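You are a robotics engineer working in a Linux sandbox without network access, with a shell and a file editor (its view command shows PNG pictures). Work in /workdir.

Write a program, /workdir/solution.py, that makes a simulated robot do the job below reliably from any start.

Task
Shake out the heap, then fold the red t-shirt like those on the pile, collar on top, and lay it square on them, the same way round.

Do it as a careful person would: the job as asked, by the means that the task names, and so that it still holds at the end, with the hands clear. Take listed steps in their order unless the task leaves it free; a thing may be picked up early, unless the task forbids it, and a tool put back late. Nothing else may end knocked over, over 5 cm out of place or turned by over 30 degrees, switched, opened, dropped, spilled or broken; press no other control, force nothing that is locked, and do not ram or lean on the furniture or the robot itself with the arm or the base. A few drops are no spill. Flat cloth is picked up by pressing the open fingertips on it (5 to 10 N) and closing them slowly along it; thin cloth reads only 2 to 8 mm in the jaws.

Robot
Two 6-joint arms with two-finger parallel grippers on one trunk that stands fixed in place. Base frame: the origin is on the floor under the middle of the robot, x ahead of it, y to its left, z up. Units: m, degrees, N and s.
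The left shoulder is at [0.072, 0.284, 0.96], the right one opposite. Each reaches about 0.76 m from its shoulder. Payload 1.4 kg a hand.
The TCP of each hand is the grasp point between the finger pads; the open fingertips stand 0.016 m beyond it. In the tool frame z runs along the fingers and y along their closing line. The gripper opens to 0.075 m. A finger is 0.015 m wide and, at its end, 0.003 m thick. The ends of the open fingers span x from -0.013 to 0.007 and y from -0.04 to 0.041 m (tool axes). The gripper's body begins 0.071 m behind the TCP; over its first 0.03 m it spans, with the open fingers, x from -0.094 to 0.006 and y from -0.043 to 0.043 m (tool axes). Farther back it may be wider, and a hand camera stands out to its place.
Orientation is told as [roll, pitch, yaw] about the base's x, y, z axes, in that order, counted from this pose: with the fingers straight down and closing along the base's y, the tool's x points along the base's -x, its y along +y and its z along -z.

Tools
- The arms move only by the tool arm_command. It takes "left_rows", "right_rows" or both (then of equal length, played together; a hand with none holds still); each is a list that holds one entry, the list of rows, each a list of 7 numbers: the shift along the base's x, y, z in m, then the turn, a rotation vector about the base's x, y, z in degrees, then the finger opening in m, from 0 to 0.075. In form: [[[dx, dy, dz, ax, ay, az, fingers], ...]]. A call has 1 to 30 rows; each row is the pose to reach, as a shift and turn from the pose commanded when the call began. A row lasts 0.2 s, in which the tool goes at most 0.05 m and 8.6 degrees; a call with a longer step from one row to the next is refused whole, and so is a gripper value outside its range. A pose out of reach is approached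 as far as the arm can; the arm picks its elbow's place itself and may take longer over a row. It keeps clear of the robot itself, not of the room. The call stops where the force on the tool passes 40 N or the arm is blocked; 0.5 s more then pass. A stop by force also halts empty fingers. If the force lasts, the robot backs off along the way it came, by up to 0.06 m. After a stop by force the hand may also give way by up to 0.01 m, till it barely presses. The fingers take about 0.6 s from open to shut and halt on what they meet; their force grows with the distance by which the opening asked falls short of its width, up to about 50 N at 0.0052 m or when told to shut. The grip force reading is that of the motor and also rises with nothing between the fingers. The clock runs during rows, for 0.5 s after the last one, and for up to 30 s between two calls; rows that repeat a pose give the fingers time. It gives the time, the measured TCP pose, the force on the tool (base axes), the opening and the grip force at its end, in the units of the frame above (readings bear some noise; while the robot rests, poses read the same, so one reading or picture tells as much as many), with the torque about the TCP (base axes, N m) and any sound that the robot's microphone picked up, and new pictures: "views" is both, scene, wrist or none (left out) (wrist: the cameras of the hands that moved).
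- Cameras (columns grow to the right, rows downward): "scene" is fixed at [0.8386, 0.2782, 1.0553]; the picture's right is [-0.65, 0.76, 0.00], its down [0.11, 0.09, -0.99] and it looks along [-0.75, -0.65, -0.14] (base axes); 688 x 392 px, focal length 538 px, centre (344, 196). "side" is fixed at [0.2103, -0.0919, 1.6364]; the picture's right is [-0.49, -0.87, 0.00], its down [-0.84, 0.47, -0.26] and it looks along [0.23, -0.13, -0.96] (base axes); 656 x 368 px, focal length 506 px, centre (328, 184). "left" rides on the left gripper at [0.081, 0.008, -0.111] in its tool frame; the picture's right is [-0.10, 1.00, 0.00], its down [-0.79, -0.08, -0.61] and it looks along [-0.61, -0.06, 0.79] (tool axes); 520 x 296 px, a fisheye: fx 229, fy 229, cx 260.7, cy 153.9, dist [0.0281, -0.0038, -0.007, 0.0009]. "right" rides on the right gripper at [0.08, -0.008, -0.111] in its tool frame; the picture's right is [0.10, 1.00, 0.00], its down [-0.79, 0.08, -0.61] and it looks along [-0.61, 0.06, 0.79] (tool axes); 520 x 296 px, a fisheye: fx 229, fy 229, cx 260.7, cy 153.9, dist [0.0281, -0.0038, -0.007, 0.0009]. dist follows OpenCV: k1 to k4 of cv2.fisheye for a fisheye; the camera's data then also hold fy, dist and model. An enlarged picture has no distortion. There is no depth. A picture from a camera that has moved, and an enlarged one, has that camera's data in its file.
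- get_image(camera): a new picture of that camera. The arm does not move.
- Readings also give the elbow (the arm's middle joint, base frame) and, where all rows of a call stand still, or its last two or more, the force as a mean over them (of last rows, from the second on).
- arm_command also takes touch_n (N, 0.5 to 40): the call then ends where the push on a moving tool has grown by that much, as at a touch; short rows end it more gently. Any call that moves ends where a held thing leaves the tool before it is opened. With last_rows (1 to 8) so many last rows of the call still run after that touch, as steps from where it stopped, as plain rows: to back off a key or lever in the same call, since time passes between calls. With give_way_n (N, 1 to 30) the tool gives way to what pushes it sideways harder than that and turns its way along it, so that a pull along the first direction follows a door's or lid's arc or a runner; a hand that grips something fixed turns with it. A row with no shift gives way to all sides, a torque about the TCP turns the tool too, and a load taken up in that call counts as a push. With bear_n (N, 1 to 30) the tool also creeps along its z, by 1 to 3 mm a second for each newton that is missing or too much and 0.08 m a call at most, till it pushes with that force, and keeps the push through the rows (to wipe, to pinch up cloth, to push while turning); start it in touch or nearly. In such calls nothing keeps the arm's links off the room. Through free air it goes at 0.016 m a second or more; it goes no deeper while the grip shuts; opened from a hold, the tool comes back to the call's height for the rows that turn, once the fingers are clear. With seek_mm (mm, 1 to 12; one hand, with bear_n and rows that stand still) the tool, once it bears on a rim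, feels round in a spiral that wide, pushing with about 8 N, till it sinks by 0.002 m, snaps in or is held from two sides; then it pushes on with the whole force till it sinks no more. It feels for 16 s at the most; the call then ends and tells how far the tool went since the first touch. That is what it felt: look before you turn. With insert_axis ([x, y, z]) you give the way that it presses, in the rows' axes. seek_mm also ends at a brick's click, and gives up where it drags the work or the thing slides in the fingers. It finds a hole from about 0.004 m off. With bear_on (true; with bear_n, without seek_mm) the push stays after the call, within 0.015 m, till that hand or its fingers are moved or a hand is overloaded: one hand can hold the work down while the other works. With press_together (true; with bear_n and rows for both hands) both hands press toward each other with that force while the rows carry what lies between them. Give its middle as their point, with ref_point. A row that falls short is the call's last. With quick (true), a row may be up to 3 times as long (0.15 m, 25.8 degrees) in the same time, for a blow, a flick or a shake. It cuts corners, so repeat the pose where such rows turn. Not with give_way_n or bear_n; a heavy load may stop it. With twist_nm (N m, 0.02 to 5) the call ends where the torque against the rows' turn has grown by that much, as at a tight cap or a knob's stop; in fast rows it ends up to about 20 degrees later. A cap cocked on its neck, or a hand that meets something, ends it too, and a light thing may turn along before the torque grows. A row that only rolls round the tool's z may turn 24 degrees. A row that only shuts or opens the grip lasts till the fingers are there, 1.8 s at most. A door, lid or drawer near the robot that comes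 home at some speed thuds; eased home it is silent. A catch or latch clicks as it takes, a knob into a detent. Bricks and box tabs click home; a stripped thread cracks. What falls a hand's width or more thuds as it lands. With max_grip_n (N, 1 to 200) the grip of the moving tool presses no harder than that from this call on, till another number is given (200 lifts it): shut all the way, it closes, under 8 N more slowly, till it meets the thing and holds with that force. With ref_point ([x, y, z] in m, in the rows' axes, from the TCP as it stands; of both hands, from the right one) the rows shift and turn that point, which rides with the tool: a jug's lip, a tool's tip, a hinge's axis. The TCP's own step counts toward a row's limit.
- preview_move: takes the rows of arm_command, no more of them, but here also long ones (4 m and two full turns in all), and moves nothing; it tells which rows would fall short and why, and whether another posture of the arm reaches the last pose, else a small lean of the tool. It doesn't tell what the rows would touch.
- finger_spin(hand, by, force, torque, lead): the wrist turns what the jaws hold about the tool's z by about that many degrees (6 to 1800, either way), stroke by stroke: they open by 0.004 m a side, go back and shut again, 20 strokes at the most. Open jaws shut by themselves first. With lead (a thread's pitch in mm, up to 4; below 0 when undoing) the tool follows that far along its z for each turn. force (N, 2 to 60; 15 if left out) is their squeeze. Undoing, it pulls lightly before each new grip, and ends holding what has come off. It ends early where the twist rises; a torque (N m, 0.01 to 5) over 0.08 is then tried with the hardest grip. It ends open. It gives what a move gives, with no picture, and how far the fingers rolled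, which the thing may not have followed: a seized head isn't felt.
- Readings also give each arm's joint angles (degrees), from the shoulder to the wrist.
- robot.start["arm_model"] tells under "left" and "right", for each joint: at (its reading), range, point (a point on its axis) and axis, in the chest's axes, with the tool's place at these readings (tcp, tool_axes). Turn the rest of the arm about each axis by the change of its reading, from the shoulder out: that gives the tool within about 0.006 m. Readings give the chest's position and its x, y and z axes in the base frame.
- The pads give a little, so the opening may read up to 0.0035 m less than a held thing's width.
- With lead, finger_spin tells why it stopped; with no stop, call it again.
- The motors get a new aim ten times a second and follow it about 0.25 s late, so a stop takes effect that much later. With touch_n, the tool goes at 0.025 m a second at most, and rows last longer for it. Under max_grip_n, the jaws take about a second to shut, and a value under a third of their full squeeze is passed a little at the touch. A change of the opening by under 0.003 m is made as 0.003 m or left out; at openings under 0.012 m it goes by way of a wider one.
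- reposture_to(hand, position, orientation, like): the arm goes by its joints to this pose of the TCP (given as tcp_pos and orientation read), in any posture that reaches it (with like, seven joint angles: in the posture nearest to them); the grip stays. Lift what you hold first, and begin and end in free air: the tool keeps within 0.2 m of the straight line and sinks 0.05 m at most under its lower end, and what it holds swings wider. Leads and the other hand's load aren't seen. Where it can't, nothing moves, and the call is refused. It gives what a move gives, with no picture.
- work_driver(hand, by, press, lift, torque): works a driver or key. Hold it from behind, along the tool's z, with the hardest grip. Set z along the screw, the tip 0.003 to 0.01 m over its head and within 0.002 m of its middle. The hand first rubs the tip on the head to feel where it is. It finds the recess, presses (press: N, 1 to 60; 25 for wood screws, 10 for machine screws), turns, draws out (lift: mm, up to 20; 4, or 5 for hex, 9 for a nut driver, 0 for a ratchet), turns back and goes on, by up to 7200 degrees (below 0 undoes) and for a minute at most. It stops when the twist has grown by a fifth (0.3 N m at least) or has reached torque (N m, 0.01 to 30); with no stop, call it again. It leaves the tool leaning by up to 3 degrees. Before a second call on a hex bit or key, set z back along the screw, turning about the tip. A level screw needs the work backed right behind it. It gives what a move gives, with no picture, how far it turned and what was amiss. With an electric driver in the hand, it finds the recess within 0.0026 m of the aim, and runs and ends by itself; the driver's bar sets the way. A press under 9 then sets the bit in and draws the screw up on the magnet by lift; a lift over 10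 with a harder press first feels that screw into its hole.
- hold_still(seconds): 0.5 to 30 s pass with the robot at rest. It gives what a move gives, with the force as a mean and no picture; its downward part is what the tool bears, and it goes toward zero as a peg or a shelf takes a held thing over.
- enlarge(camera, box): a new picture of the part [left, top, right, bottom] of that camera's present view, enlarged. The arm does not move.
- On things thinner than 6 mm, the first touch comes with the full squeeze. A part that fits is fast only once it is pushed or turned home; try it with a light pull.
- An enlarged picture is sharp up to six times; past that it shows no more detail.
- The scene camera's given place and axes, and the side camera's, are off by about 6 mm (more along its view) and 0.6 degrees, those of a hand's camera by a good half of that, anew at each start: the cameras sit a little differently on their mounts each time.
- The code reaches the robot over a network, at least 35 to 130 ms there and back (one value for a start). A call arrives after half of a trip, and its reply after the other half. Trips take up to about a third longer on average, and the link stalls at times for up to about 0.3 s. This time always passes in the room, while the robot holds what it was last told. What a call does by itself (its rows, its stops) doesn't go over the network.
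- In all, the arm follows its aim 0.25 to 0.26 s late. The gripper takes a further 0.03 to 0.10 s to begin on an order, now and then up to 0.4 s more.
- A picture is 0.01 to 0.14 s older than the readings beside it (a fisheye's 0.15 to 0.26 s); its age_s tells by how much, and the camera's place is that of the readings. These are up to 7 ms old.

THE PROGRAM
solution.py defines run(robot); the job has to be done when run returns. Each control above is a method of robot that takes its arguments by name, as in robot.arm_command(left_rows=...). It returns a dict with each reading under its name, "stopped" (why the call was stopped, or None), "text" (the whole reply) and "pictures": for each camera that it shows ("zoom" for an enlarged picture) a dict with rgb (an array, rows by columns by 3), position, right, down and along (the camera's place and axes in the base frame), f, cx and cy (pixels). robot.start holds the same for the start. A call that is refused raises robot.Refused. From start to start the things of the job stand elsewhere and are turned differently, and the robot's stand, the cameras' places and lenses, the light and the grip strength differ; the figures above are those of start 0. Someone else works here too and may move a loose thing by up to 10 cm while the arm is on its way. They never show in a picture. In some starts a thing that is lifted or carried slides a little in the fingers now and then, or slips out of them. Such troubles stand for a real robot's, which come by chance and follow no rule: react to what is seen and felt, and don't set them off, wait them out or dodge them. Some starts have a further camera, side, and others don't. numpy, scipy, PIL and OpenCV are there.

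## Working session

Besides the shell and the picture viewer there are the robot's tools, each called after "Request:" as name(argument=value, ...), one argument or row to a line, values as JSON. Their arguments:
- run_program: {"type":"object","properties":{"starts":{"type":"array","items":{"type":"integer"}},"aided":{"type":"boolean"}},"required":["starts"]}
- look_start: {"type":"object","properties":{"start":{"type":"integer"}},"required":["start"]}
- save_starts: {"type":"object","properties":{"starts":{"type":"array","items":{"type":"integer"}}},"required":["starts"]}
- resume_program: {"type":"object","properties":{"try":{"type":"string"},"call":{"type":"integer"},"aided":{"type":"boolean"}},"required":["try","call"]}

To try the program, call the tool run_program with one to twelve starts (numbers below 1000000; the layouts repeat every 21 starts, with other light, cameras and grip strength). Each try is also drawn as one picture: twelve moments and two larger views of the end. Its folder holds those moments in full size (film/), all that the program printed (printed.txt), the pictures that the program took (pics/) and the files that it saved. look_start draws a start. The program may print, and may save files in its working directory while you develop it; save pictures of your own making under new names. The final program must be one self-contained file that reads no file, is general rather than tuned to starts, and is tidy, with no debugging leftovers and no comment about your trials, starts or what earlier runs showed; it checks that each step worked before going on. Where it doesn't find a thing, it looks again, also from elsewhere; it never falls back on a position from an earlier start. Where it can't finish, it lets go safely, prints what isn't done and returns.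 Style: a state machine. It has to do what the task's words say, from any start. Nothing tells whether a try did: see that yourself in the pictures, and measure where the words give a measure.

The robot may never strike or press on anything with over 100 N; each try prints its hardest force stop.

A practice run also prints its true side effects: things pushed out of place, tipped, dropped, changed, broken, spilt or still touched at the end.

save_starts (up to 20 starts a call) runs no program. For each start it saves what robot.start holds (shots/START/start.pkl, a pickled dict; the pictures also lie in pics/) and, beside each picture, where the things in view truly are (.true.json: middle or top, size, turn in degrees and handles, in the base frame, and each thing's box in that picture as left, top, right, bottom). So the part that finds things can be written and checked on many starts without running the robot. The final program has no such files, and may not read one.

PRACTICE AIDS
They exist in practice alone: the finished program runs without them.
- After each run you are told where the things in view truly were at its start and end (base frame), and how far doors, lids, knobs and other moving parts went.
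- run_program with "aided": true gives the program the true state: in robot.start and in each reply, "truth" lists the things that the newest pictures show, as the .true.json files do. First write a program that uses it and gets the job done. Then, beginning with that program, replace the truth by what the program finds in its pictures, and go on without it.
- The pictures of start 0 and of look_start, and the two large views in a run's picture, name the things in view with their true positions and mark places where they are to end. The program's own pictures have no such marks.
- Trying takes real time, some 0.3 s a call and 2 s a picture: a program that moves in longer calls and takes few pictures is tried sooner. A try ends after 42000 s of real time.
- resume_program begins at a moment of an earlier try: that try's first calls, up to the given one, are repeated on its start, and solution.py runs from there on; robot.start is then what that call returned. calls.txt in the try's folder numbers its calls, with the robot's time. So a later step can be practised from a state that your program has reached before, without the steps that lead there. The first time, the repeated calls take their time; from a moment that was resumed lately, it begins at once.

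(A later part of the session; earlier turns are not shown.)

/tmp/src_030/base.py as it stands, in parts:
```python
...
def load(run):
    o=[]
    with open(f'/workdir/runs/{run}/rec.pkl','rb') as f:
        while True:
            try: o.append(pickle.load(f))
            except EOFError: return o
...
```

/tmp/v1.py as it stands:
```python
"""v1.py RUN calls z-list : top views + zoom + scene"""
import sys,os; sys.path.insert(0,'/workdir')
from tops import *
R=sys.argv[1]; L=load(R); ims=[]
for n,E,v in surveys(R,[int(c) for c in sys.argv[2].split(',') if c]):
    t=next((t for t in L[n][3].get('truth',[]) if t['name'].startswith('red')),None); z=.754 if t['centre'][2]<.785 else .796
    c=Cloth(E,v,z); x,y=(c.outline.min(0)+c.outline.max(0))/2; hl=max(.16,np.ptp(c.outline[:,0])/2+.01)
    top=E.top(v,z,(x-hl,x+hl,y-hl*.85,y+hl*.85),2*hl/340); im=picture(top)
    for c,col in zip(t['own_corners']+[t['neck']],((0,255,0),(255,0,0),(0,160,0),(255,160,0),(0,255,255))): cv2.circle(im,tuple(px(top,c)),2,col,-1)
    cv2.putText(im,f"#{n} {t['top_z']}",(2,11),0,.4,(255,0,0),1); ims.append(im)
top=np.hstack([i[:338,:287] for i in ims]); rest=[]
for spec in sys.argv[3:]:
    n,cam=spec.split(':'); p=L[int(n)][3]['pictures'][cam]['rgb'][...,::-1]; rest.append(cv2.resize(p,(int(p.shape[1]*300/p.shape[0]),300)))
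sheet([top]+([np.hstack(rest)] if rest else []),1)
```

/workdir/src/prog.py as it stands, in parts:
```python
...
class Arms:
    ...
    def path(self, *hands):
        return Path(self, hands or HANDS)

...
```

```bash
cd /workdir; cat runs/033_start106/log.txt | cut -c1-200; cut -c1-150 runs/033_start106/calls.txt | tail -40
```

```text
== fold_in_half call 0 t 154 min 0
#1 t161.2 22s | l [0.382 0.351 1.211] F[ 0  0 -2] w0.0 g40 | r [ 0.342 -0.025  1.347] F[2 0 1] w0.0 g44 
     truth red [0.515, -0.003, 0.748] [[0.304, -0.01, 0.762], [0.306, 0.023, 0.759], [0.608, -0.006, 0.752], [0.65, -0.021, 0.753]] [0.71, 0.006, 0.742] 0.53 0.775
    find_cloth . . -> area 0.075 len 0.428 hem 0.00
    body Frame([ 0.294 -0.003  6.026]) half 0.083 neck [ 0.407 -0.023] sleeves [0.082, 0.134] 
    widths 1 [0.089, 0.093, 0.097, 0.098, 0.1, 0.101]
    widths -1 [0.071, 0.083, 0.094, 0.096, 0.105, 0.109]
  > fold_hem_to_collar . . Frame([ 0.294 -0.003  2.263]) 0.250
#2 t165.4 12s | l [0.303 0.077 0.814] F[0 1 2] w44.7 g0 | r [ 0.309 -0.067  0.813] F[ 0 -1  1] w44.7 g0 
     truth red [0.515, -0.003, 0.748] [[0.304, -0.01, 0.762], [0.306, 0.023, 0.759], [0.608, -0.006, 0.752], [0.65, -0.021, 0.753]] [0.71, 0.006, 0.742] 0.53 0.775
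    offset left [0.304 0.068 0.742] [ 0.003 -0.   ]
    offset right [ 0.309 -0.06   0.742] [0. 0.]
#3 t167.9 23s | l [0.31  0.073 0.76 ] F[-2  0  4] w44.5 g0 | r [ 0.317 -0.06   0.763] F[-1 -1  5] w44.5 g0 
#4 t175.8 187s | l [0.306 0.076 0.773] F[ 1 -1 -3] w4.1 g57 | r [ 0.309 -0.067  0.772] F[ 0  1 -3] w4.5 g9 
#5 t182.6 203s | l [0.511 0.164 0.895] F[ 6 -2  0] w30.0 g0 | r [ 0.517 -0.14   0.896] F[7 0 1] w30.1 g0 
== turn_round call 5 t 183 min 7
#6 t186.2 9s | l [0.382 0.351 1.213] F[ 0 -1 -2] w0.0 g44 | r [ 0.36  -0.051  1.348] F[1 1 2] w0.0 g44 
     truth red [0.52, 0.002, 0.752] [[0.608, -0.008, 0.745], [0.621, 0.027, 0.744], [0.532, 0.002, 0.749], [0.572, -0.008, 0.747]] [0.632, 0.023, 0.742] 0.3 0.794
    find_cloth . . -> area 0.041 len 0.220 hem 0.00
    find_parcel <prog.TopView object at 0x7f7110ba2ea0> -> Box([0.523 0.013 3.947] [0.204 0.198])
  > swing_round . . Box([0.523 0.013 3.947] [0.204 0.198]) 0.300
#7 t193.1 16s | r [ 0.441 -0.069  0.822] F[-4 -2  0] w50.3 g0 
     truth red [0.52, 0.002, 0.752] [[0.608, -0.008, 0.745], [0.621, 0.027, 0.744], [0.532, 0.002, 0.749], [0.572, -0.008, 0.747]] [0.632, 0.023, 0.742] 0.3 0.794
    offset right [ 0.444 -0.072  0.748] [-0.002 -0.009]
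#8 t195.4 32s | r [ 0.443 -0.076  0.767] F[0 0 2] w50.3 g0 
#9 t203.2 256s | r [ 0.435 -0.078  0.773] F[-2 -1 -2] w6.7 g21 
#10 t210.0 270s | r [0.584 0.033 0.786] F[6 4 0] w6.6 g20 
#11 t212.8 144s | r [0.518 0.096 0.844] F[ 4  4 -1] w29.6 g0 
== check_turn call 11 t 213 min 20
#12 t216.5 19s | r [ 0.343 -0.027  1.35 ] F[0 1 0] w0.0 g44 
     truth red [0.478, 0.022, 0.752] [[0.393, 0.031, 0.746], [0.379, -0.01, 0.744], [0.466, 0.021, 0.749], [0.426, 0.027, 0.749]] [0.368, -0.007, 0.742] 0.3 0.781
    find_cloth . . -> area 0.043 len 0.228 hem 0.00
    find_parcel <prog.TopView object at 0x7f7118d69d00> -> Box([0.471 0.023 7.102] [0.21  0.201])
== fetch_pile call 12 t 216 min 20
#13 t220.1 12s | r [ 0.383 -0.52   1.349] F[1 0 2] w0.0 g44 
     truth red [0.478, 0.022, 0.752] [[0.393, 0.031, 0.746], [0.379, -0.01, 0.744], [0.466, 0.021, 0.749], [0.426, 0.027, 0.749]] [0.368, -0.007, 0.742] 0.3 0.781
    find_pile . . -> Box([ 0.462 -0.748 21.304] [0.204 0.164])
    neckline . . Frame([ 0.557 -0.711 21.304]) 0.782 -> (10.052037, 0.010)
    neckline . . Frame([  0.367  -0.785 201.304]) 0.782 -> (3.4115424, -0.014)
    plan_slide Box([ 0.462 -0.748 21.304] [0.204 0.164]) [ 0.42  -0.215  0.   ] [0.025 0.02  8.   ] . . -> ([0.02  0.035], [ 0.433 -0.454 30.754])
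  > tow . [0.02  0.035] [ 0.462 -0.748 21.304] [ 0.433 -0.454 30.754]
#16 t227.5 27s | r [ 0.469 -0.583  0.795] F[ 5 -6  5] w0.0 g44 
#17 t230.5 19s | r [ 0.426 -0.415  0.876] F[-2  0 -2] w0.0 g44 
== fetch_pile call 17 t 230 min 21
#18 t235.1 17s | r [ 0.436 -0.397  1.352] F[ 0 -1 -1] w0.0 g44 
     truth red [0.478, 0.022, 0.752] [[0.393, 0.031, 0.746], [0.379, -0.01, 0.744], [0.466, 0.021, 0.749], [0.426, 0.027, 0.749]] [0.368, -0.007, 0.742] 0.3 0.781
    find_pile . . -> Box([ 0.437 -0.465 39.18 ] [0.204 0.173])
    plan_slide Box([ 0.437 -0.465 39.18 ] [0.204 0.164]) [ 0.42  -0.215  0.   ] [0.025 0.02  8.   ] . . -> ([-0.022  0.048], [ 0.419 -0.217  0.065])
  > tow . [-0.022  0.048] [ 0.437 -0.465 39.18 ] [ 0.419 -0.217  0.065]
#19 t242.2 28s | r [ 0.387 -0.225  0.794] F[-3 -3  6] w0.0 g44 
#20 t244.2 11s | r [ 0.393 -0.174  0.875] F[ 0  0 -2] w0.0 g44 
== fetch_pile call 20 t 244 min 22
#21 t249.4 16s | r [ 0.424 -0.159  1.35 ] F[0 1 0] w0.0 g44 
     truth red [0.478, 0.022, 0.752] [[0.393, 0.031, 0.746], [0.379, -0.01, 0.744], [0.466, 0.021, 0.749], [0.426, 0.027, 0.749]] [0.368, -0.007, 0.742] 0.3 0.781
    find_pile . . -> Box([ 0.417 -0.22  87.758] [0.172 0.205])
    plan_slide Box([ 0.417 -0.22  -2.242] [0.204 0.164]) [ 0.42  -0.215  0.   ] [0.025 0.02  8.   ] . . -> None
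== stack call 21 t 249 min 22
#22 t251.6 7s | r [ 0.331 -0.016  1.349] F[1 0 0] w0.0 g44 
     truth red [0.478, 0.022, 0.752] [[0.393, 0.031, 0.746], [0.379, -0.01, 0.744], [0.466, 0.021, 0.749], [0.426, 0.027, 0.749]] [0.368, -0.007, 0.742] 0.3 0.781
    find_cloth . . -> area 0.043 len 0.228 hem 0.00
    find_parcel <prog.TopView object at 0x7f7105b41a50> -> Box([0.471 0.022 7.203] [0.21  0.201])
    fold Frame([0.573 0.039 6.144]) 0.07933613711614756
#23 t256.2 14s | l [0.544 0.122 0.824] F[-2  1  0] w54.7 g0 | r [ 0.568 -0.046  0.828] F[0 0 1] w54.5 g0 
     truth red [0.478, 0.022, 0.752] [[0.393, 0.031, 0.746], [0.379, -0.01, 0.744], [0.466, 0.021, 0.749], [0.426, 0.027, 0.749]] [0.368, -0.007, 0.742] 0.3 0.781
     truth folded yellow [0.423, -0.223, 0.771] -93.0 0
     truth folded blue t [0.421, -0.235, 0.75] -96.0 0
     truth cardboard fla [0.797, -0.375, 0.767] -177.0 0
    offset left [0.548 0.116 0.748] [0.002 0.001]
    offset right [ 0.565 -0.042  0.748] [ 0.006 -0.002]
#24 t258.6 26s | l [0.551 0.121 0.766] F[1 0 2] w54.7 g0 | r [ 0.574 -0.046  0.764] F[-4 -1  2] w54.5 g0 
#25 t267.1 232s | l [0.544 0.12  0.779] F[ 2 -1 -2] w6.3 g23 | r [ 0.566 -0.045  0.776] F[ 2  1 -2] w6.4 g27 
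#26 t270.9 123s | l [ 0.558 -0.136  1.107] F[-2  2 -3] w6.2 g22 | r [ 0.562 -0.313  1.106] F[-4  3 -3] w6.3 g26 
     truth red [0.572, -0.232, 1.011] [[0.573, -0.151, 0.923], [0.56, -0.307, 0.903], [0.56, -0.25, 0.971], [0.567, -0.201, 0.949]] [0.587, -0.242, 0.898] 0.1 1.108
     truth folded yellow [0.423, -0.223, 0.771] -93.0 0
     truth folded blue t [0.421, -0.235, 0.75] -96.0 0
     truth cardboard fla [0.797, -0.375, 0.767] -177.0 0
#27 t272.0 32s | l [ 0.558 -0.135  1.093] F[ 4 -6  2] w6.2 g22 | r [ 0.561 -0.316  1.108] F[2 1 2] w6.3 g26 
     truth red [0.572, -0.238, 1.005] [[0.566, -0.155, 0.908], [0.565, -0.32, 0.904], [0.563, -0.26, 0.968], [0.57, -0.205, 0.935]] [0.595, -0.26, 0.893] 0.1 1.108
     truth folded yellow [0.423, -0.223, 0.771] -93.0 0
     truth folded blue t [0.421, -0.235, 0.75] -96.0 0
     truth cardboard fla [0.797, -0.375, 0.767] -177.0 0
    lag [0.012] 0.009184043843721734
#28 t275.5 88s | l [ 0.429 -0.133  0.947] F[ 3 -4  1] w6.2 g22 | r [ 0.426 -0.31   0.948] F[4 0 0] w6.3 g27 
     truth red [0.452, -0.231, 0.854] [[0.487, -0.147, 0.786], [0.484, -0.322, 0.779], [0.437, -0.26, 0.8], [0.456, -0.195, 0.785]] [0.541, -0.252, 0.771] 0.19 0.95
     truth folded yellow [0.423, -0.223, 0.771] -93.0 0
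     truth folded blue t [0.421, -0.235, 0.75] -96.0 0
     truth cardboard fla [0.797, -0.375, 0.767] -177.0 0
#29 t276.9 46s | l [ 0.36  -0.132  0.89 ] F[ 2 -4 -1] w6.2 g22 | r [ 0.356 -0.309  0.889] F[ 3 -1  1] w6.3 g26 
     truth red [0.414, -0.23, 0.817] [[0.482, -0.144, 0.789], [0.481, -0.327, 0.777], [0.434, -0.256, 0.787], [0.461, -0.201, 0.788]] [0.531, -0.249, 0.783] 0.28 0.892
     truth folded yellow [0.423, -0.223, 0.771] -93.0 0
     truth folded blue t [0.421, -0.235, 0.75] -96.0 0
#30 t278.8 74s | l [ 0.319 -0.131  0.824] F[ 0 -1  2] w6.2 g22 | r [ 0.317 -0.306  0.82 ] F[0 1 2] w6.3 g26 
     truth red [0.397, -0.229, 0.794] [[0.477, -0.14, 0.79], [0.476, -0.335, 0.779], [0.432, -0.257, 0.787], [0.46, -0.2, 0.791]] [0.517, -0.249, 0.783] 0.32 0.827
     truth folded blue t [0.421, -0.235, 0.75] -96.0 0
     truth folded yellow [0.423, -0.223, 0.771] -93.0 0
#31 t280.0 36s | l [ 0.32  -0.126  0.822] F[0 0 0] w35.2 g0 | r [ 0.316 -0.31   0.819] F[ 1  0 -2] w35.3 g0 
     truth red [0.396, -0.228, 0.793] [[0.477, -0.14, 0.789], [0.477, -0.335, 0.778], [0.432, -0.257, 0.787], [0.461, -0.2, 0.79]] [0.518, -0.248, 0.783] 0.34 0.824
     truth folded blue t [0.421, -0.235, 0.75] -96.0 0
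     truth folded yellow [0.423, -0.223, 0.771] -93.0 0
#32 t281.2 37s | l [ 0.292 -0.12   0.843] F[ 1 -2 -3] w35.2 g0 | r [ 0.289 -0.313  0.848] F[ 4  0 -1] w35.3 g0 
     truth red [0.396, -0.228, 0.793] [[0.477, -0.14, 0.789], [0.477, -0.335, 0.778], [0.432, -0.257, 0.787], [0.461, -0.2, 0.79]] [0.518, -0.248, 0.783] 0.34 0.823
     truth folded yellow [0.423, -0.223, 0.771] -93.0 0
     truth folded blue t [0.421, -0.235, 0.75] -96.0 0
#33 t282.8 13s | l [ 0.292 -0.003  0.948] F[ 1 -4  0] w35.2 g0 | r [ 0.285 -0.312  0.903] F[ 1  0 -1] w35.3 g0 
== check_stack call 33 t 283 min 34
#34 t286.9 16s | l [0.377 0.351 1.215] F[-1  0 -2] w0.0 g39 | r [ 0.422 -0.163  1.351] F[1 0 1] w0.0 g44 
     truth red [0.396, -0.228, 0.793] [[0.477, -0.14, 0.789], [0.477, -0.335, 0.778], [0.432, -0.257, 0.787], [0.461, -0.2, 0.79]] [0.518, -0.248, 0.783] 0.34 0.823
    find_cloth . . -> area 0.054 len 0.248 hem 0.36
    find_parcel <prog.TopView object at 0x7f7105b79b20> -> Box([ 0.407 -0.227 89.852] [0.22  0.216])
#35 t288.3 4s | r [ 0.422 -0.164  1.351] F[ 0 -1 -2] w0.0 g43 
     truth red [0.396, -0.228, 0.793] [[0.477, -0.14, 0.789], [0.477, -0.335, 0.778], [0.432, -0.257, 0.787], [0.461, -0.2, 0.79]] [0.518, -0.248, 0.783] 0.34 0.823
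    find_cloth . . -> area 0.054 len 0.248 hem 0.37
(np.float32(7.4672112), np.float64(-0.017999999999999995))
#37 t292.6 15s | l [0.422 0.02  0.813] F[0 1 1] w69.7 g0 
     truth red [0.396, -0.228, 0.793] [[0.477, -0.14, 0.789], [0.477, -0.335, 0.778], [0.432, -0.257, 0.787], [0.461, -0.2, 0.79]] [0.518, -0.248, 0.783] 0.34 0.823
     truth folded yellow [0.423, -0.223, 0.771] -93.0 0
     truth folded blue t [0.421, -0.235, 0.75] -96.0 0
45 148.6 s arm_command
46 154.1 s arm_command
47 161.2 s arm_command
48 165.4 s arm_command
49 167.9 s arm_command
50 175.8 s arm_command
51 182.6 s arm_command
52 186.2 s arm_command
53 193.1 s arm_command
54 195.4 s arm_command
55 203.2 s arm_command
56 210.0 s arm_command
57 212.8 s arm_command
58 216.5 s arm_command
59 220.1 s arm_command
60 220.3 s enlarge
61 220.5 s enlarge
62 227.5 s arm_command
63 230.5 s arm_command
64 235.1 s arm_command
65 242.2 s arm_command
66 244.2 s arm_command
67 249.4 s arm_command
68 251.6 s arm_command
69 256.2 s arm_command
70 258.6 s arm_command
71 267.1 s arm_command
72 270.9 s arm_command
73 272.0 s arm_command
74 275.5 s arm_command
75 276.9 s arm_command
76 278.8 s arm_command
77 280.0 s arm_command
78 281.2 s arm_command
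79 282.8 s arm_command
80 286.9 s arm_command
81 288.3 s arm_command
82 288.5 s enlarge
83 292.6 s arm_command
84 292.7 s enlarge
```

```bash
cd /workdir; python3 /tmp/v1.py 033_start106 6,12,22,34 26:scene 27:scene 38:zoom && python3 -c "
import cv2; print(cv2.imread('view/a.jpg').shape)"
```

```text
(676, 1352, 3)
```

View /workdir/view/a.jpg

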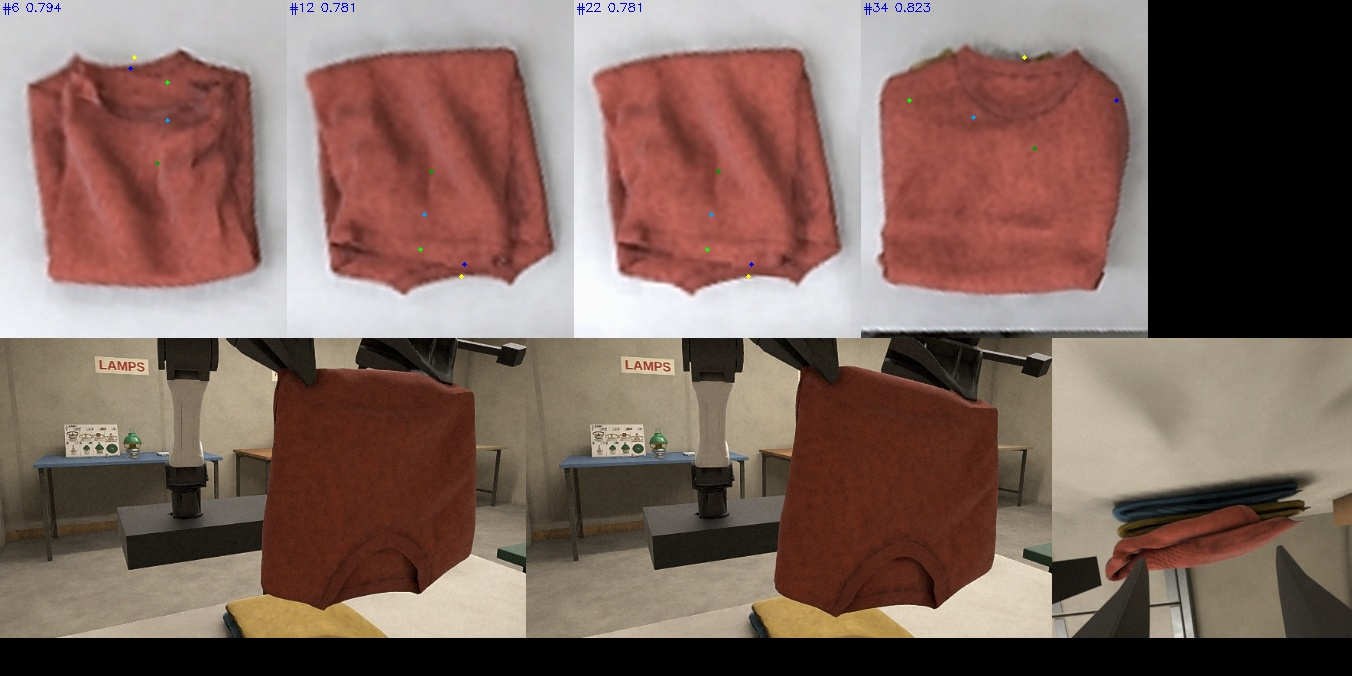

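```bash
cd /workdir; python3 - <<'E'
import sys; sys.path.insert(0,'/workdir')
from tops import *
L=load('033_start106')
z=L[38][3]['pictures']['zoom']['rgb'][::-1,::-1,::-1]
w=L[37][3]['pictures']['left']['rgb'][::-1,::-1,::-1]
print(z.shape,w.shape)
import glob
fs=sorted(glob.glob('runs/033_start106/film/*')); print(fs)
ims=[cv2.resize(z,(640,int(640*z.shape[0]/z.shape[1]))),cv2.resize(w,(790,448))]
e=[cv2.imread(f) for f in fs[-2:]]
print([i.shape for i in e])
top=np.hstack([i[:448] for i in ims])
bot=np.hstack([cv2.resize(i,(715,int(715*i.shape[0]/i.shape[1])))[:400] for i in e])
cv2.imwrite('view/a.jpg',np.vstack([top,bot]))
E
```

```text
(520, 520, 3) (296, 520, 3)
['runs/033_start106/film/00_149s.png', 'runs/033_start106/film/01_161s.png', 'runs/033_start106/film/02_176s.png', 'runs/033_start106/film/03_186s.png', 'runs/033_start106/film/04_203s.png', 'runs/033_start106/film/05_216s.png', 'runs/033_start106/film/06_244s.png', 'runs/033_start106/film/07_259s.png', 'runs/033_start106/film/08_271s.png', 'runs/033_start106/film/09_272s.png', 'runs/033_start106/film/10_287s.png', 'runs/033_start106/film/11_293s.png']
[(400, 640, 3), (400, 640, 3)]
```

View /workdir/view/a.jpg

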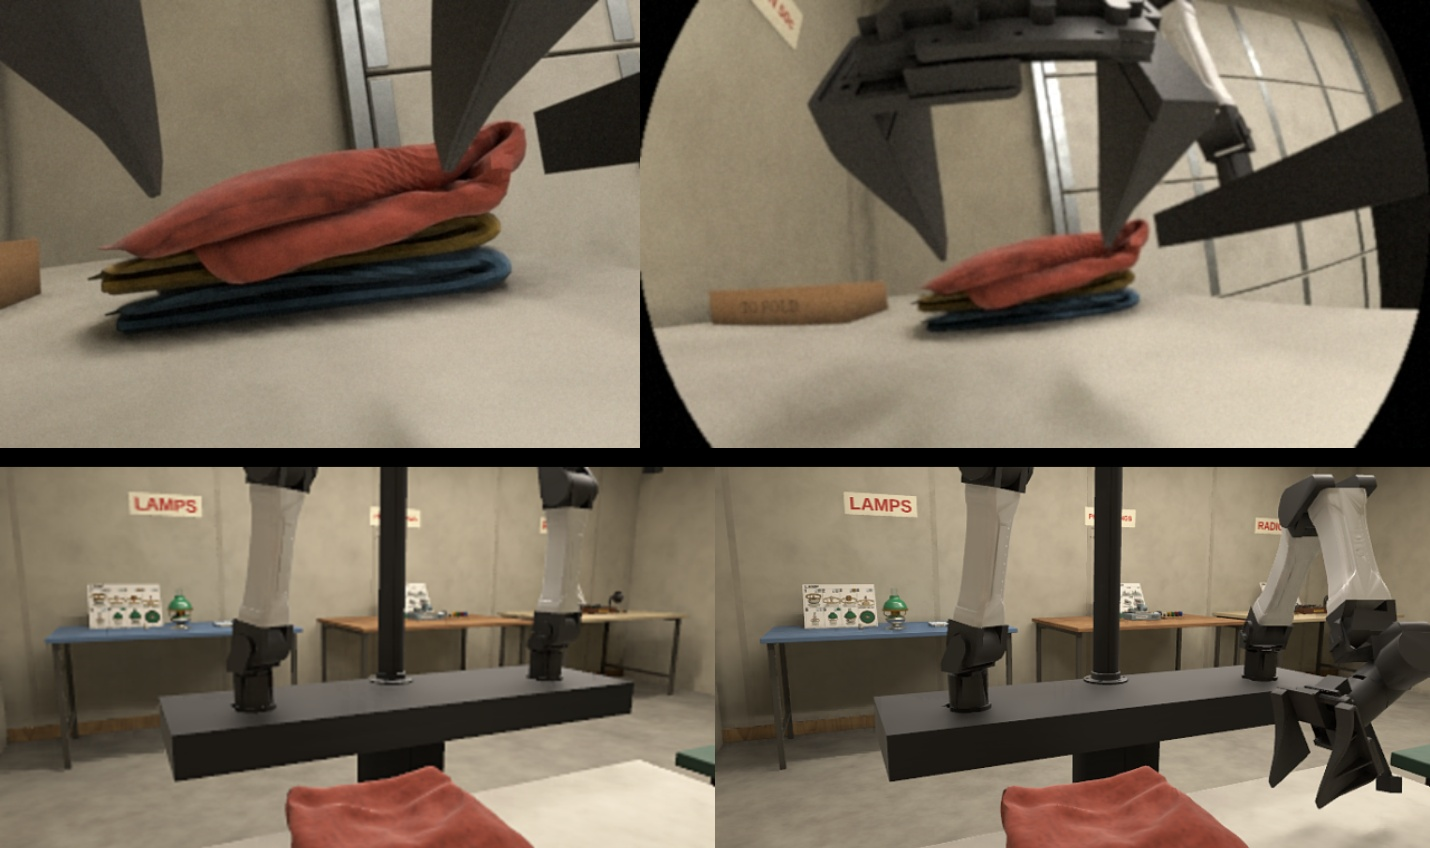

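```bash
cd /workdir; python3 - <<'E'
import sys; sys.path.insert(0,'/workdir')
from tops import *
L=load('033_start106')
for n in (22,26,37):
  for t in L[n][3]['truth']:
    if 'shirt' in t['name']: print(n,{k:v for k,v in t.items() if 'box' not in k})
E
cat /tmp/r3.py; cat tops.py; cat src/p4_things.py
```

```text
22 {'name': 'red t-shirt', 'centre': [0.478, 0.022, 0.752], 'corners': [[0.582, -0.061, 0.759], [0.553, 0.128, 0.762], [0.373, 0.11, 0.75], [0.394, -0.103, 0.748]], 'top_z': 0.781, 'own_corners': [[0.393, 0.031, 0.746], [0.379, -0.01, 0.744], [0.466, 0.021, 0.749], [0.426, 0.027, 0.749]], 'lies_open': 0.3, 'neck': [0.368, -0.007, 0.742]}
26 {'name': 'red t-shirt', 'centre': [0.572, -0.232, 1.011], 'corners': [[0.594, -0.12, 0.958], [0.552, -0.116, 0.936], [0.532, -0.324, 0.922], [0.578, -0.348, 0.925]], 'top_z': 1.108, 'own_corners': [[0.573, -0.151, 0.923], [0.56, -0.307, 0.903], [0.56, -0.25, 0.971], [0.567, -0.201, 0.949]], 'lies_open': 0.1, 'neck': [0.587, -0.242, 0.898]}
26 {'name': 'folded yellow t-shirt', 'centre': [0.423, -0.223, 0.771], 'size': [0.189, 0.229, 0.021], 'yaw': -93.0, 'tilt': 0, 'foot_top_z': [0.761, 0.782]}
26 {'name': 'folded blue t-shirt', 'centre': [0.421, -0.235, 0.75], 'size': [0.189, 0.229, 0.021], 'yaw': -96.0, 'tilt': 0, 'foot_top_z': [0.738, 0.762]}
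37 {'name': 'red t-shirt', 'centre': [0.396, -0.228, 0.793], 'corners': [[0.496, -0.344, 0.771], [0.501, -0.119, 0.783], [0.314, -0.121, 0.812], [0.3, -0.318, 0.816]], 'top_z': 0.823, 'own_corners': [[0.477, -0.14, 0.789], [0.477, -0.335, 0.778], [0.432, -0.257, 0.787], [0.461, -0.2, 0.79]], 'lies_open': 0.34, 'neck': [0.518, -0.248, 0.783]}
37 {'name': 'folded yellow t-shirt', 'centre': [0.423, -0.223, 0.771], 'size': [0.189, 0.229, 0.021], 'yaw': -93.0, 'tilt': 0, 'foot_top_z': [0.761, 0.782]}
37 {'name': 'folded blue t-shirt', 'centre': [0.421, -0.235, 0.75], 'size': [0.189, 0.229, 0.021], 'yaw': -96.0, 'tilt': 0, 'foot_top_z': [0.738, 0.762]}
"""r3.py RUN:N,... : the stack as check_stack sees it"""
import sys,os; sys.path.insert(0,'/workdir')
from tops import *
ims=[]
for spec in sys.argv[1].split(','):
    run,s=spec.split(':'); R=f'{run}_start{s}'; txt=open(f'/workdir/runs/{R}/log.txt').read().split('\n'); n=0; st=''; todo=[]; pile=None; fresh=False
    for l in txt:
        if l.startswith('#'): n=int(l[1:].split()[0])
        if l.startswith('=='): st=l.split()[1]
        if '> lay_on_pile' in l and st=='stack': a=[float(x) for x in re.findall(r'-?\d+\.?\d*',l.split('Box')[-1])]; pile=Box(*a[:3],np.array(a[3:])/2); fresh=True
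        if 'find_parcel' in l and st=='check_stack' and fresh: todo.append((n,pile)); fresh=False
    L=load(R)
    for (call,pile),(n,E,v) in zip(todo,surveys(R,[c for c,_ in todo]) if todo else ()):
        c=Cloth(E,v,PILE_TOP+.014); P=find_parcel(c.top); x,y=pile.origin
        top=E.top(v,c.top.z,(x-.16,x+.16,y-.14,y+.14),.0009); im=picture(top)
        cv2.polylines(im,[px(top,pile.corners())],True,(255,0,0),1)
        T={t['name'][:10]:t for t in L[n][3].get('truth',[])}; red=T.get('red t-shir'); o=''
        if red: cv2.circle(im,tuple(px(top,red['neck'])),3,(0,255,255),-1); o=f"true neck {pile.local(red['neck'])} top {red['top_z']}"
        z=L[n+1] if n+1<len(L) and L[n+1][1]=='enlarge' else None
        E.enlarged=(lambda v,p:View(z[3]['pictures']['zoom'],v.hand,v.reply).correct(v.turn,v.shift)) if z else lambda v,p:v
        o+=' zoom %d neckline %.1f v %.3f'%(bool(z),*neckline(E,v,pile.moved([pile.half[0]+.005,0]),PILE_TOP+.014,.05))
        if P:
            P=P.turned_to(pile.angle); cv2.polylines(im,[px(top,P.corners())],True,(0,255,0),1)
            print(s,'size',2*P.half,'off',pile.local(P.origin),'turn %.0f'%(P.angle-pile.angle),'corners %.3f'%abs(pile.local(P.corners())-pile.local(pile.corners())).max(),'out %.3f'%outside(pile.corners(),c.outline).max(),o)
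        else: print(s,'no box',o)
        cv2.putText(im,f"{s} #{n}",(2,11),0,.4,(255,0,0),1); ims.append(im)
sheet(ims,int(sys.argv[2]) if len(sys.argv)>2 else 5)
"""tops.py RUN[:calls] ... [-w half] : top views of the surveys around the red cloth -> view/a.jpg"""
import sys,os; sys.path.insert(0,'/workdir/src')
from dev import *
from prog import *
def eyes_for(run):
    E=Eyes(None); L=load(run)
    if L[0][3]['t']>1: B=load(os.environ.get('BASE','031')+run[3:]); E.calibrate(B[0][3]); E.calibrate(B[1][3]); return E,L,0
    E.calibrate(L[0][3]); k=0
    for n,_,kw,r in L[1:]:
        if not r.get('pictures'): continue
        ok=E.corner is not None; E.calibrate(r); k=n
        if ok: break
    return E,L,k
def surveys(run,calls=None):
    E,L,k=eyes_for(run); S=[(n,r) for n,name,_,r in L if n>k and name=='arm_command' and 'right' in r.get('pictures',{})]
    if calls: S=[s for c in calls for s in([S[c]] if c<0 else [s for s in S if s[0]==c])]
    for n,r in S: yield n,E,E.survey(r,'right')
if __name__=='__main__':
    a=sys.argv[1:]; o=dict(w=.3,c=6,z=CLOTH_Z,p=.0025)
    while a[0].startswith('-'): o[a[0][1]]=float(a[1]); a=a[2:]
    ims=[]
    for spec in a:
        run,*c=spec.split(':')
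        for n,E,v in surveys(run,c and [int(x) for x in c[0].split(',')]):
            cl=find_cloth(E,v); x,y=(cl.points.min(0)+cl.points.max(0))/2 if cl else (.5,0); w=o['w']
            im=picture(E.top(v,o['z'],(x-w,x+w,y-w,y+w),o['p'])); cv2.putText(im,f"{run.replace('_start',':')} #{n} {x:.2f},{y:.2f}",(2,11),0,.38,(255,0,0),1); ims.append(im)
    if os.path.exists('view/a.jpg'): os.remove('view/a.jpg')
    sheet(ims,int(o['c']))


# ---------------------------------------------------------- tray and pile

RED = (-15, 30), 0.33
CARDBOARD = (34, 63), 0.17
TRAY_HEIGHT = 0.055
PILE_HEIGHT, SHIRT_HEIGHT = 0.042, 0.02
PILE_TOP = TABLE_Z + PILE_HEIGHT


class Box(Frame):
    """A rectangle on the table; `half` holds half its length (along u) and half its width."""

    def __init__(self, x, y, angle, half):
        super().__init__(x, y, angle)
        self.half = np.array(half, float)

    def corners(self):
        return self.world(self.half * [(-1, -1), (1, -1), (1, 1), (-1, 1)])

    def turned_to(self, angle):
        """The same rectangle, described by the one of its four headings nearest to angle."""
        quarters = int(np.round(wrap(angle - self.angle) / 90))
        return Box(*self.origin, wrap(self.angle + 90 * quarters), self.half[::-1] if quarters % 2 else self.half)

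    def lengthwise(self, angle):
        """The same rectangle, headed along its longer side and within a right angle of angle."""
        longer = self.angle + (90 if self.half[1] > self.half[0] else 0)
        return self.turned_to(angle + wrap(longer - angle, 180))

    def gap(self, places, half):
        """The clearance to rectangles of this half size at these places (rows of x, y, angle)."""
        offset, angle = self.local(places[..., :2]), places[..., 2] - self.angle
        c, s = abs(np.cos(np.radians(angle)))[..., None], abs(np.sin(np.radians(angle)))[..., None]
        along_own = abs(offset) - self.half - c * half - s * half[::-1]
        along_theirs = abs(turned(offset, -angle)) - half - c * self.half - s * self.half[::-1]
        return np.maximum(along_own, along_theirs).max(-1)


def outside(polygon, points):
    """Signed distance of points from a convex, anticlockwise polygon."""
    normals = unit(np.roll(polygon, -1, 0) - polygon)[:, ::-1] * [1, -1]
    return ((points[:, None] - polygon) * normals).sum(-1).max(1)


def fit_box(top, mask, depth, tolerance):
    """The upright box, with its top in the map's plane, that has the mask's outline; None if there is none."""
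    outline, area = top.outline(cv2.morphologyEx(mask, cv2.MORPH_CLOSE, np.ones((5, 5), np.uint8)))
    if area < 0.02:
        return None
    (x, y), size, angle = cv2.minAreaRect(outline.astype(np.float32))
    seen = top.in_sight(outline)
    if seen.mean() < 0.85:
        return None
    eye = top.view.position
    shrink = (eye[2] - top.z) / (eye[2] - top.z + depth)

    def errors(p):
        rim = Box(*p[:3], p[3:]).corners()
        hull = np.vstack([rim, eye[:2] + (rim - eye[:2]) * shrink])
        return outside(hull[cv2.convexHull(hull.astype(np.float32), returnPoints=False)[:, 0]], outline[seen][::2])

    fit = least_squares(errors, [x, y, angle, size[0] / 2, size[1] / 2], loss='cauchy', f_scale=0.003,
                        x_scale=[1, 1, 400, 1, 1])
    return Box(*fit.x[:3], fit.x[3:]) if np.percentile(abs(fit.fun), 70) < tolerance and min(fit.x[3:]) > 0.06 else None


def find_tray(eyes, view):
    top = eyes.top(view, TABLE_Z + TRAY_HEIGHT)
    return fit_box(top, top.coloured(*CARDBOARD), TRAY_HEIGHT, 0.005)


def pile_mask(top):
    """Cloth that is neither red nor the colour of cardboard."""
    return top.coloured((65, 181), 0.25) | top.coloured((-181, -60), 0.2)


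def find_pile(eyes, view):
    top = eyes.top(view, PILE_TOP - 0.005)
    return fit_box(top, pile_mask(top), PILE_HEIGHT - 0.01, 0.008)


def find_stack(eyes, view):
    """The pile with the red shirt on it."""
    top = eyes.top(view, PILE_TOP + SHIRT_HEIGHT / 2)
    return fit_box(top, pile_mask(top) | top.coloured(*RED), PILE_HEIGHT + SHIRT_HEIGHT / 2 - 0.005, 0.012)


def find_parcel(top):
    """The folded red shirt, in a map at the height of its top."""
    return fit_box(top, top.coloured(*RED), SHIRT_HEIGHT / 2, 0.012)


def neckline(eyes, view, neck, z, doubt=0.014):
    """How clearly the round seam of a collar's front stands out from the cloth's grain, and how far to the left it lies.

    The frame `neck` lies in the middle of the shirt's upper edge, give or take `doubt`, and heads away from its body.
    """
    zoom = eyes.enlarged(view, at_height(neck.world([(u, side * (0.066 + doubt)) for u in (doubt, -0.11) for side in (1, -1)]), z))
    x, y = neck.origin
    top = eyes.top(zoom, z, (x - 0.15, x + 0.15, y - 0.15, y + 0.15), 0.0005)
    shade = np.log(top.rgb.mean(2)).astype(np.float32)
    seams = cv2.GaussianBlur(shade, (0, 0), 7) - cv2.GaussianBlur(shade, (0, 0), 2)
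    u, v, radius = (a[..., None] for a in np.mgrid[-0.085:doubt - 0.059:0.001, -doubt:doubt + 0.001:0.002, 0.045:0.066:0.005])
    around = np.radians(np.linspace(-55, 55, 60))

    def darkness(bend):
        rise = 1 - np.cos(around)
        arcs = np.stack([u + radius * (rise if bend > 0 else rise.max() - rise), v + radius * np.sin(around)], -1)
        return np.percentile(top.value(seams, neck.world(arcs)), 35, axis=-1)

    like_a_collar, the_other_way = darkness(1), darkness(-1)
    return (like_a_collar.max() - the_other_way.mean()) / the_other_way.std(), v.flat[like_a_collar.argmax()]
```

```bash
cd /workdir; cat /tmp/s1.py | head -30; python3 /tmp/s1.py 2>&1 | head -60
```

```text
"""side folds: hold vs widths"""
import re,glob,sys,numpy as np
rows=[]
for run in sys.argv[1].split(','):
  for d in sorted(glob.glob(f'/workdir/runs/{run}_start*')):
    L=open(d+'/log.txt').read().split('\n'); st=''; H={}; W={}
    for i,l in enumerate(L):
        if l.startswith('=='): st=l.split()[1]
        if '> fold_side' in l and st.startswith('fold'):
            m=re.search(r"(left|right) \{'\w+': array\(\[(.*?)\]\), '\w+': array\(\[(.*?)\]\)",l)
            if m: H[m[1]]=[float(x) for x in m[2].split(',')]+[float(x) for x in m[3].split(',')]; H[m[1]].append(float(re.search(r'Frame\(\[ *([\d.]+)',l)[1]))
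        if 'widths' in l:
            s=int(l.split()[1]); w=eval(l[l.index('['):])
            if st=='fold_right' and 'left' in H: rows.append((H.pop('left'),'L',w,d[-8:]))
            if st=='fold_in_half' and s==-1 and 'right' in H: rows.append((H.pop('right'),'R',w,d[-8:]))
for h,s,w,d in sorted(rows,key=lambda r:r[0][1]): print(d,s,h,w)
Traceback (most recent call last):
  File "/tmp/s1.py", line 4, in <module>
    for run in sys.argv[1].split(','):
               ~~~~~~~~^^^
IndexError: list index out of range
```

```bash
cd /workdir; python3 /tmp/s1.py 030,031 2>&1 | cut -c1-150 | head -70; grep -n "FOLD_LINE\b" exp/src_030/p5_shirt.py exp/src_031/p5_shirt.py | head -4; grep -n "taken_up\|radius = " exp/src_030/p6_moves.py exp/src_031/p6_moves.py
```

```text
start112 R [0.303, 0.14, 0.022, 0.148, 0.302] [0.081, 0.088, 0.095, 0.101, 0.11, 0.121]
start111 R [0.309, 0.148, 0.023, 0.147, 0.325] [0.083, 0.09, 0.093, 0.095, 0.094, 0.111]
start109 L [0.292, 0.152, 0.028, 0.147, 0.353] [0.077, 0.082, 0.084, 0.094, 0.133, 0.144]
start116 L [0.32, 0.161, 0.024, 0.143, 0.33] [0.081, 0.086, 0.092, 0.093, 0.094, 0.097]
start105 R [0.321, 0.164, 0.025, 0.145, 0.318] [0.081, 0.087, 0.097, 0.098, 0.099, 0.101]
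start116 R [0.315, 0.167, 0.02, 0.139, 0.313] [0.073, 0.087, 0.093, 0.095, 0.103, 0.104]
start125 L [0.317, 0.167, 0.024, 0.144, 0.324] [0.085, 0.085, 0.088, 0.088, 0.086, 0.086]
start115 L [0.3, 0.171, 0.025, 0.144, 0.377] [0.077, 0.083, 0.087, 0.088, 0.088, 0.092]
start116 L [0.319, 0.171, 0.029, 0.15, 0.333] [0.064, 0.077, 0.082, 0.088, 0.089, 0.091]
start110 L [0.324, 0.175, 0.03, 0.147, 0.334] [0.081, 0.093, 0.096, 0.098, 0.097, 0.096]
start112 L [0.317, 0.176, 0.024, 0.144, 0.312] [0.079, 0.083, 0.086, 0.086, 0.085, 0.092]
start119 L [0.333, 0.176, 0.024, 0.142, 0.305] [0.073, 0.073, 0.074, 0.073, 0.07, 0.069]
start106 R [0.332, 0.178, 0.028, 0.149, 0.292] [0.071, 0.084, 0.094, 0.098, 0.105, 0.11]
start109 L [0.31, 0.182, 0.026, 0.144, 0.35] [0.082, 0.088, 0.093, 0.095, 0.098, 0.102]
start115 R [0.311, 0.184, 0.023, 0.143, 0.368] [0.088, 0.092, 0.094, 0.092, 0.089, 0.089]
start105 L [0.293, 0.186, 0.023, 0.144, 0.326] [0.073, 0.074, 0.075, 0.076, 0.085, 0.094]
start111 L [0.312, 0.197, 0.03, 0.139, 0.327] [0.09, 0.093, 0.095, 0.094, 0.093, 0.093]
start121 L [0.326, 0.2, 0.023, 0.147, 0.312] [0.079, 0.084, 0.086, 0.086, 0.084, 0.084]
start125 R [0.297, 0.202, 0.019, 0.147, 0.316] [0.087, 0.087, 0.084, 0.082, 0.082, 0.085]
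start108 L [0.33, 0.204, 0.029, 0.145, 0.306] [0.079, 0.082, 0.083, 0.084, 0.085, 0.085]
start121 R [0.311, 0.206, 0.023, 0.149, 0.302] [0.084, 0.085, 0.086, 0.087, 0.088, 0.089]
start106 L [0.316, 0.215, 0.027, 0.147, 0.304] [0.077, 0.083, 0.086, 0.09, 0.094, 0.096]
start110 R [0.312, 0.216, 0.021, 0.149, 0.325] [0.097, 0.099, 0.101, 0.101, 0.098, 0.099]
start116 R [0.307, 0.225, 0.025, 0.145, 0.319] [0.08, 0.082, 0.082, 0.08, 0.081, 0.084]
start108 R [0.316, 0.226, 0.022, 0.149, 0.297] [0.091, 0.094, 0.096, 0.097, 0.098, 0.098]
start109 R [0.315, 0.227, 0.026, 0.139, 0.334] [0.092, 0.093, 0.094, 0.091, 0.087, 0.086]
start119 R [0.312, 0.234, 0.02, 0.147, 0.304] [0.07, 0.076, 0.076, 0.076, 0.079, 0.081]
exp/src_030/p5_shirt.py:9:FOLD_LINE, PARCEL_LENGTH = 0.091, 0.22
exp/src_030/p5_shirt.py:112:        hem, edge = (u < 0.03) & (abs(v) < 0.06), (u > 0.06) & (u < ARMPIT - 0.04) & (side * v > FOLD_LINE + 0.03)
exp/src_030/p5_shirt.py:159:        if max(widths) > FOLD_LINE + 0.028 or min(widths) < FOLD_LINE - 0.03:
exp/src_031/p5_shirt.py:9:FOLD_LINE, PARCEL_LENGTH = 0.091, 0.22
exp/src_030/p6_moves.py:186:    taken_up = {hand: np.interp(holds[hand][1], [0.185, 0.215], [0.026, 0.006]), helper: 0.042}
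exp/src_030/p6_moves.py:192:        radius = v - FOLD_LINE - taken_up[h] / 2
exp/src_031/p6_moves.py:178:        self.taken_up = {hand: np.interp(self.holds[hand][1], [0.175, 0.195], [0.046, 0.026]), helper: 0.012}
exp/src_031/p6_moves.py:196:            radius = v - FOLD_LINE - self.taken_up[hand] / 2
```

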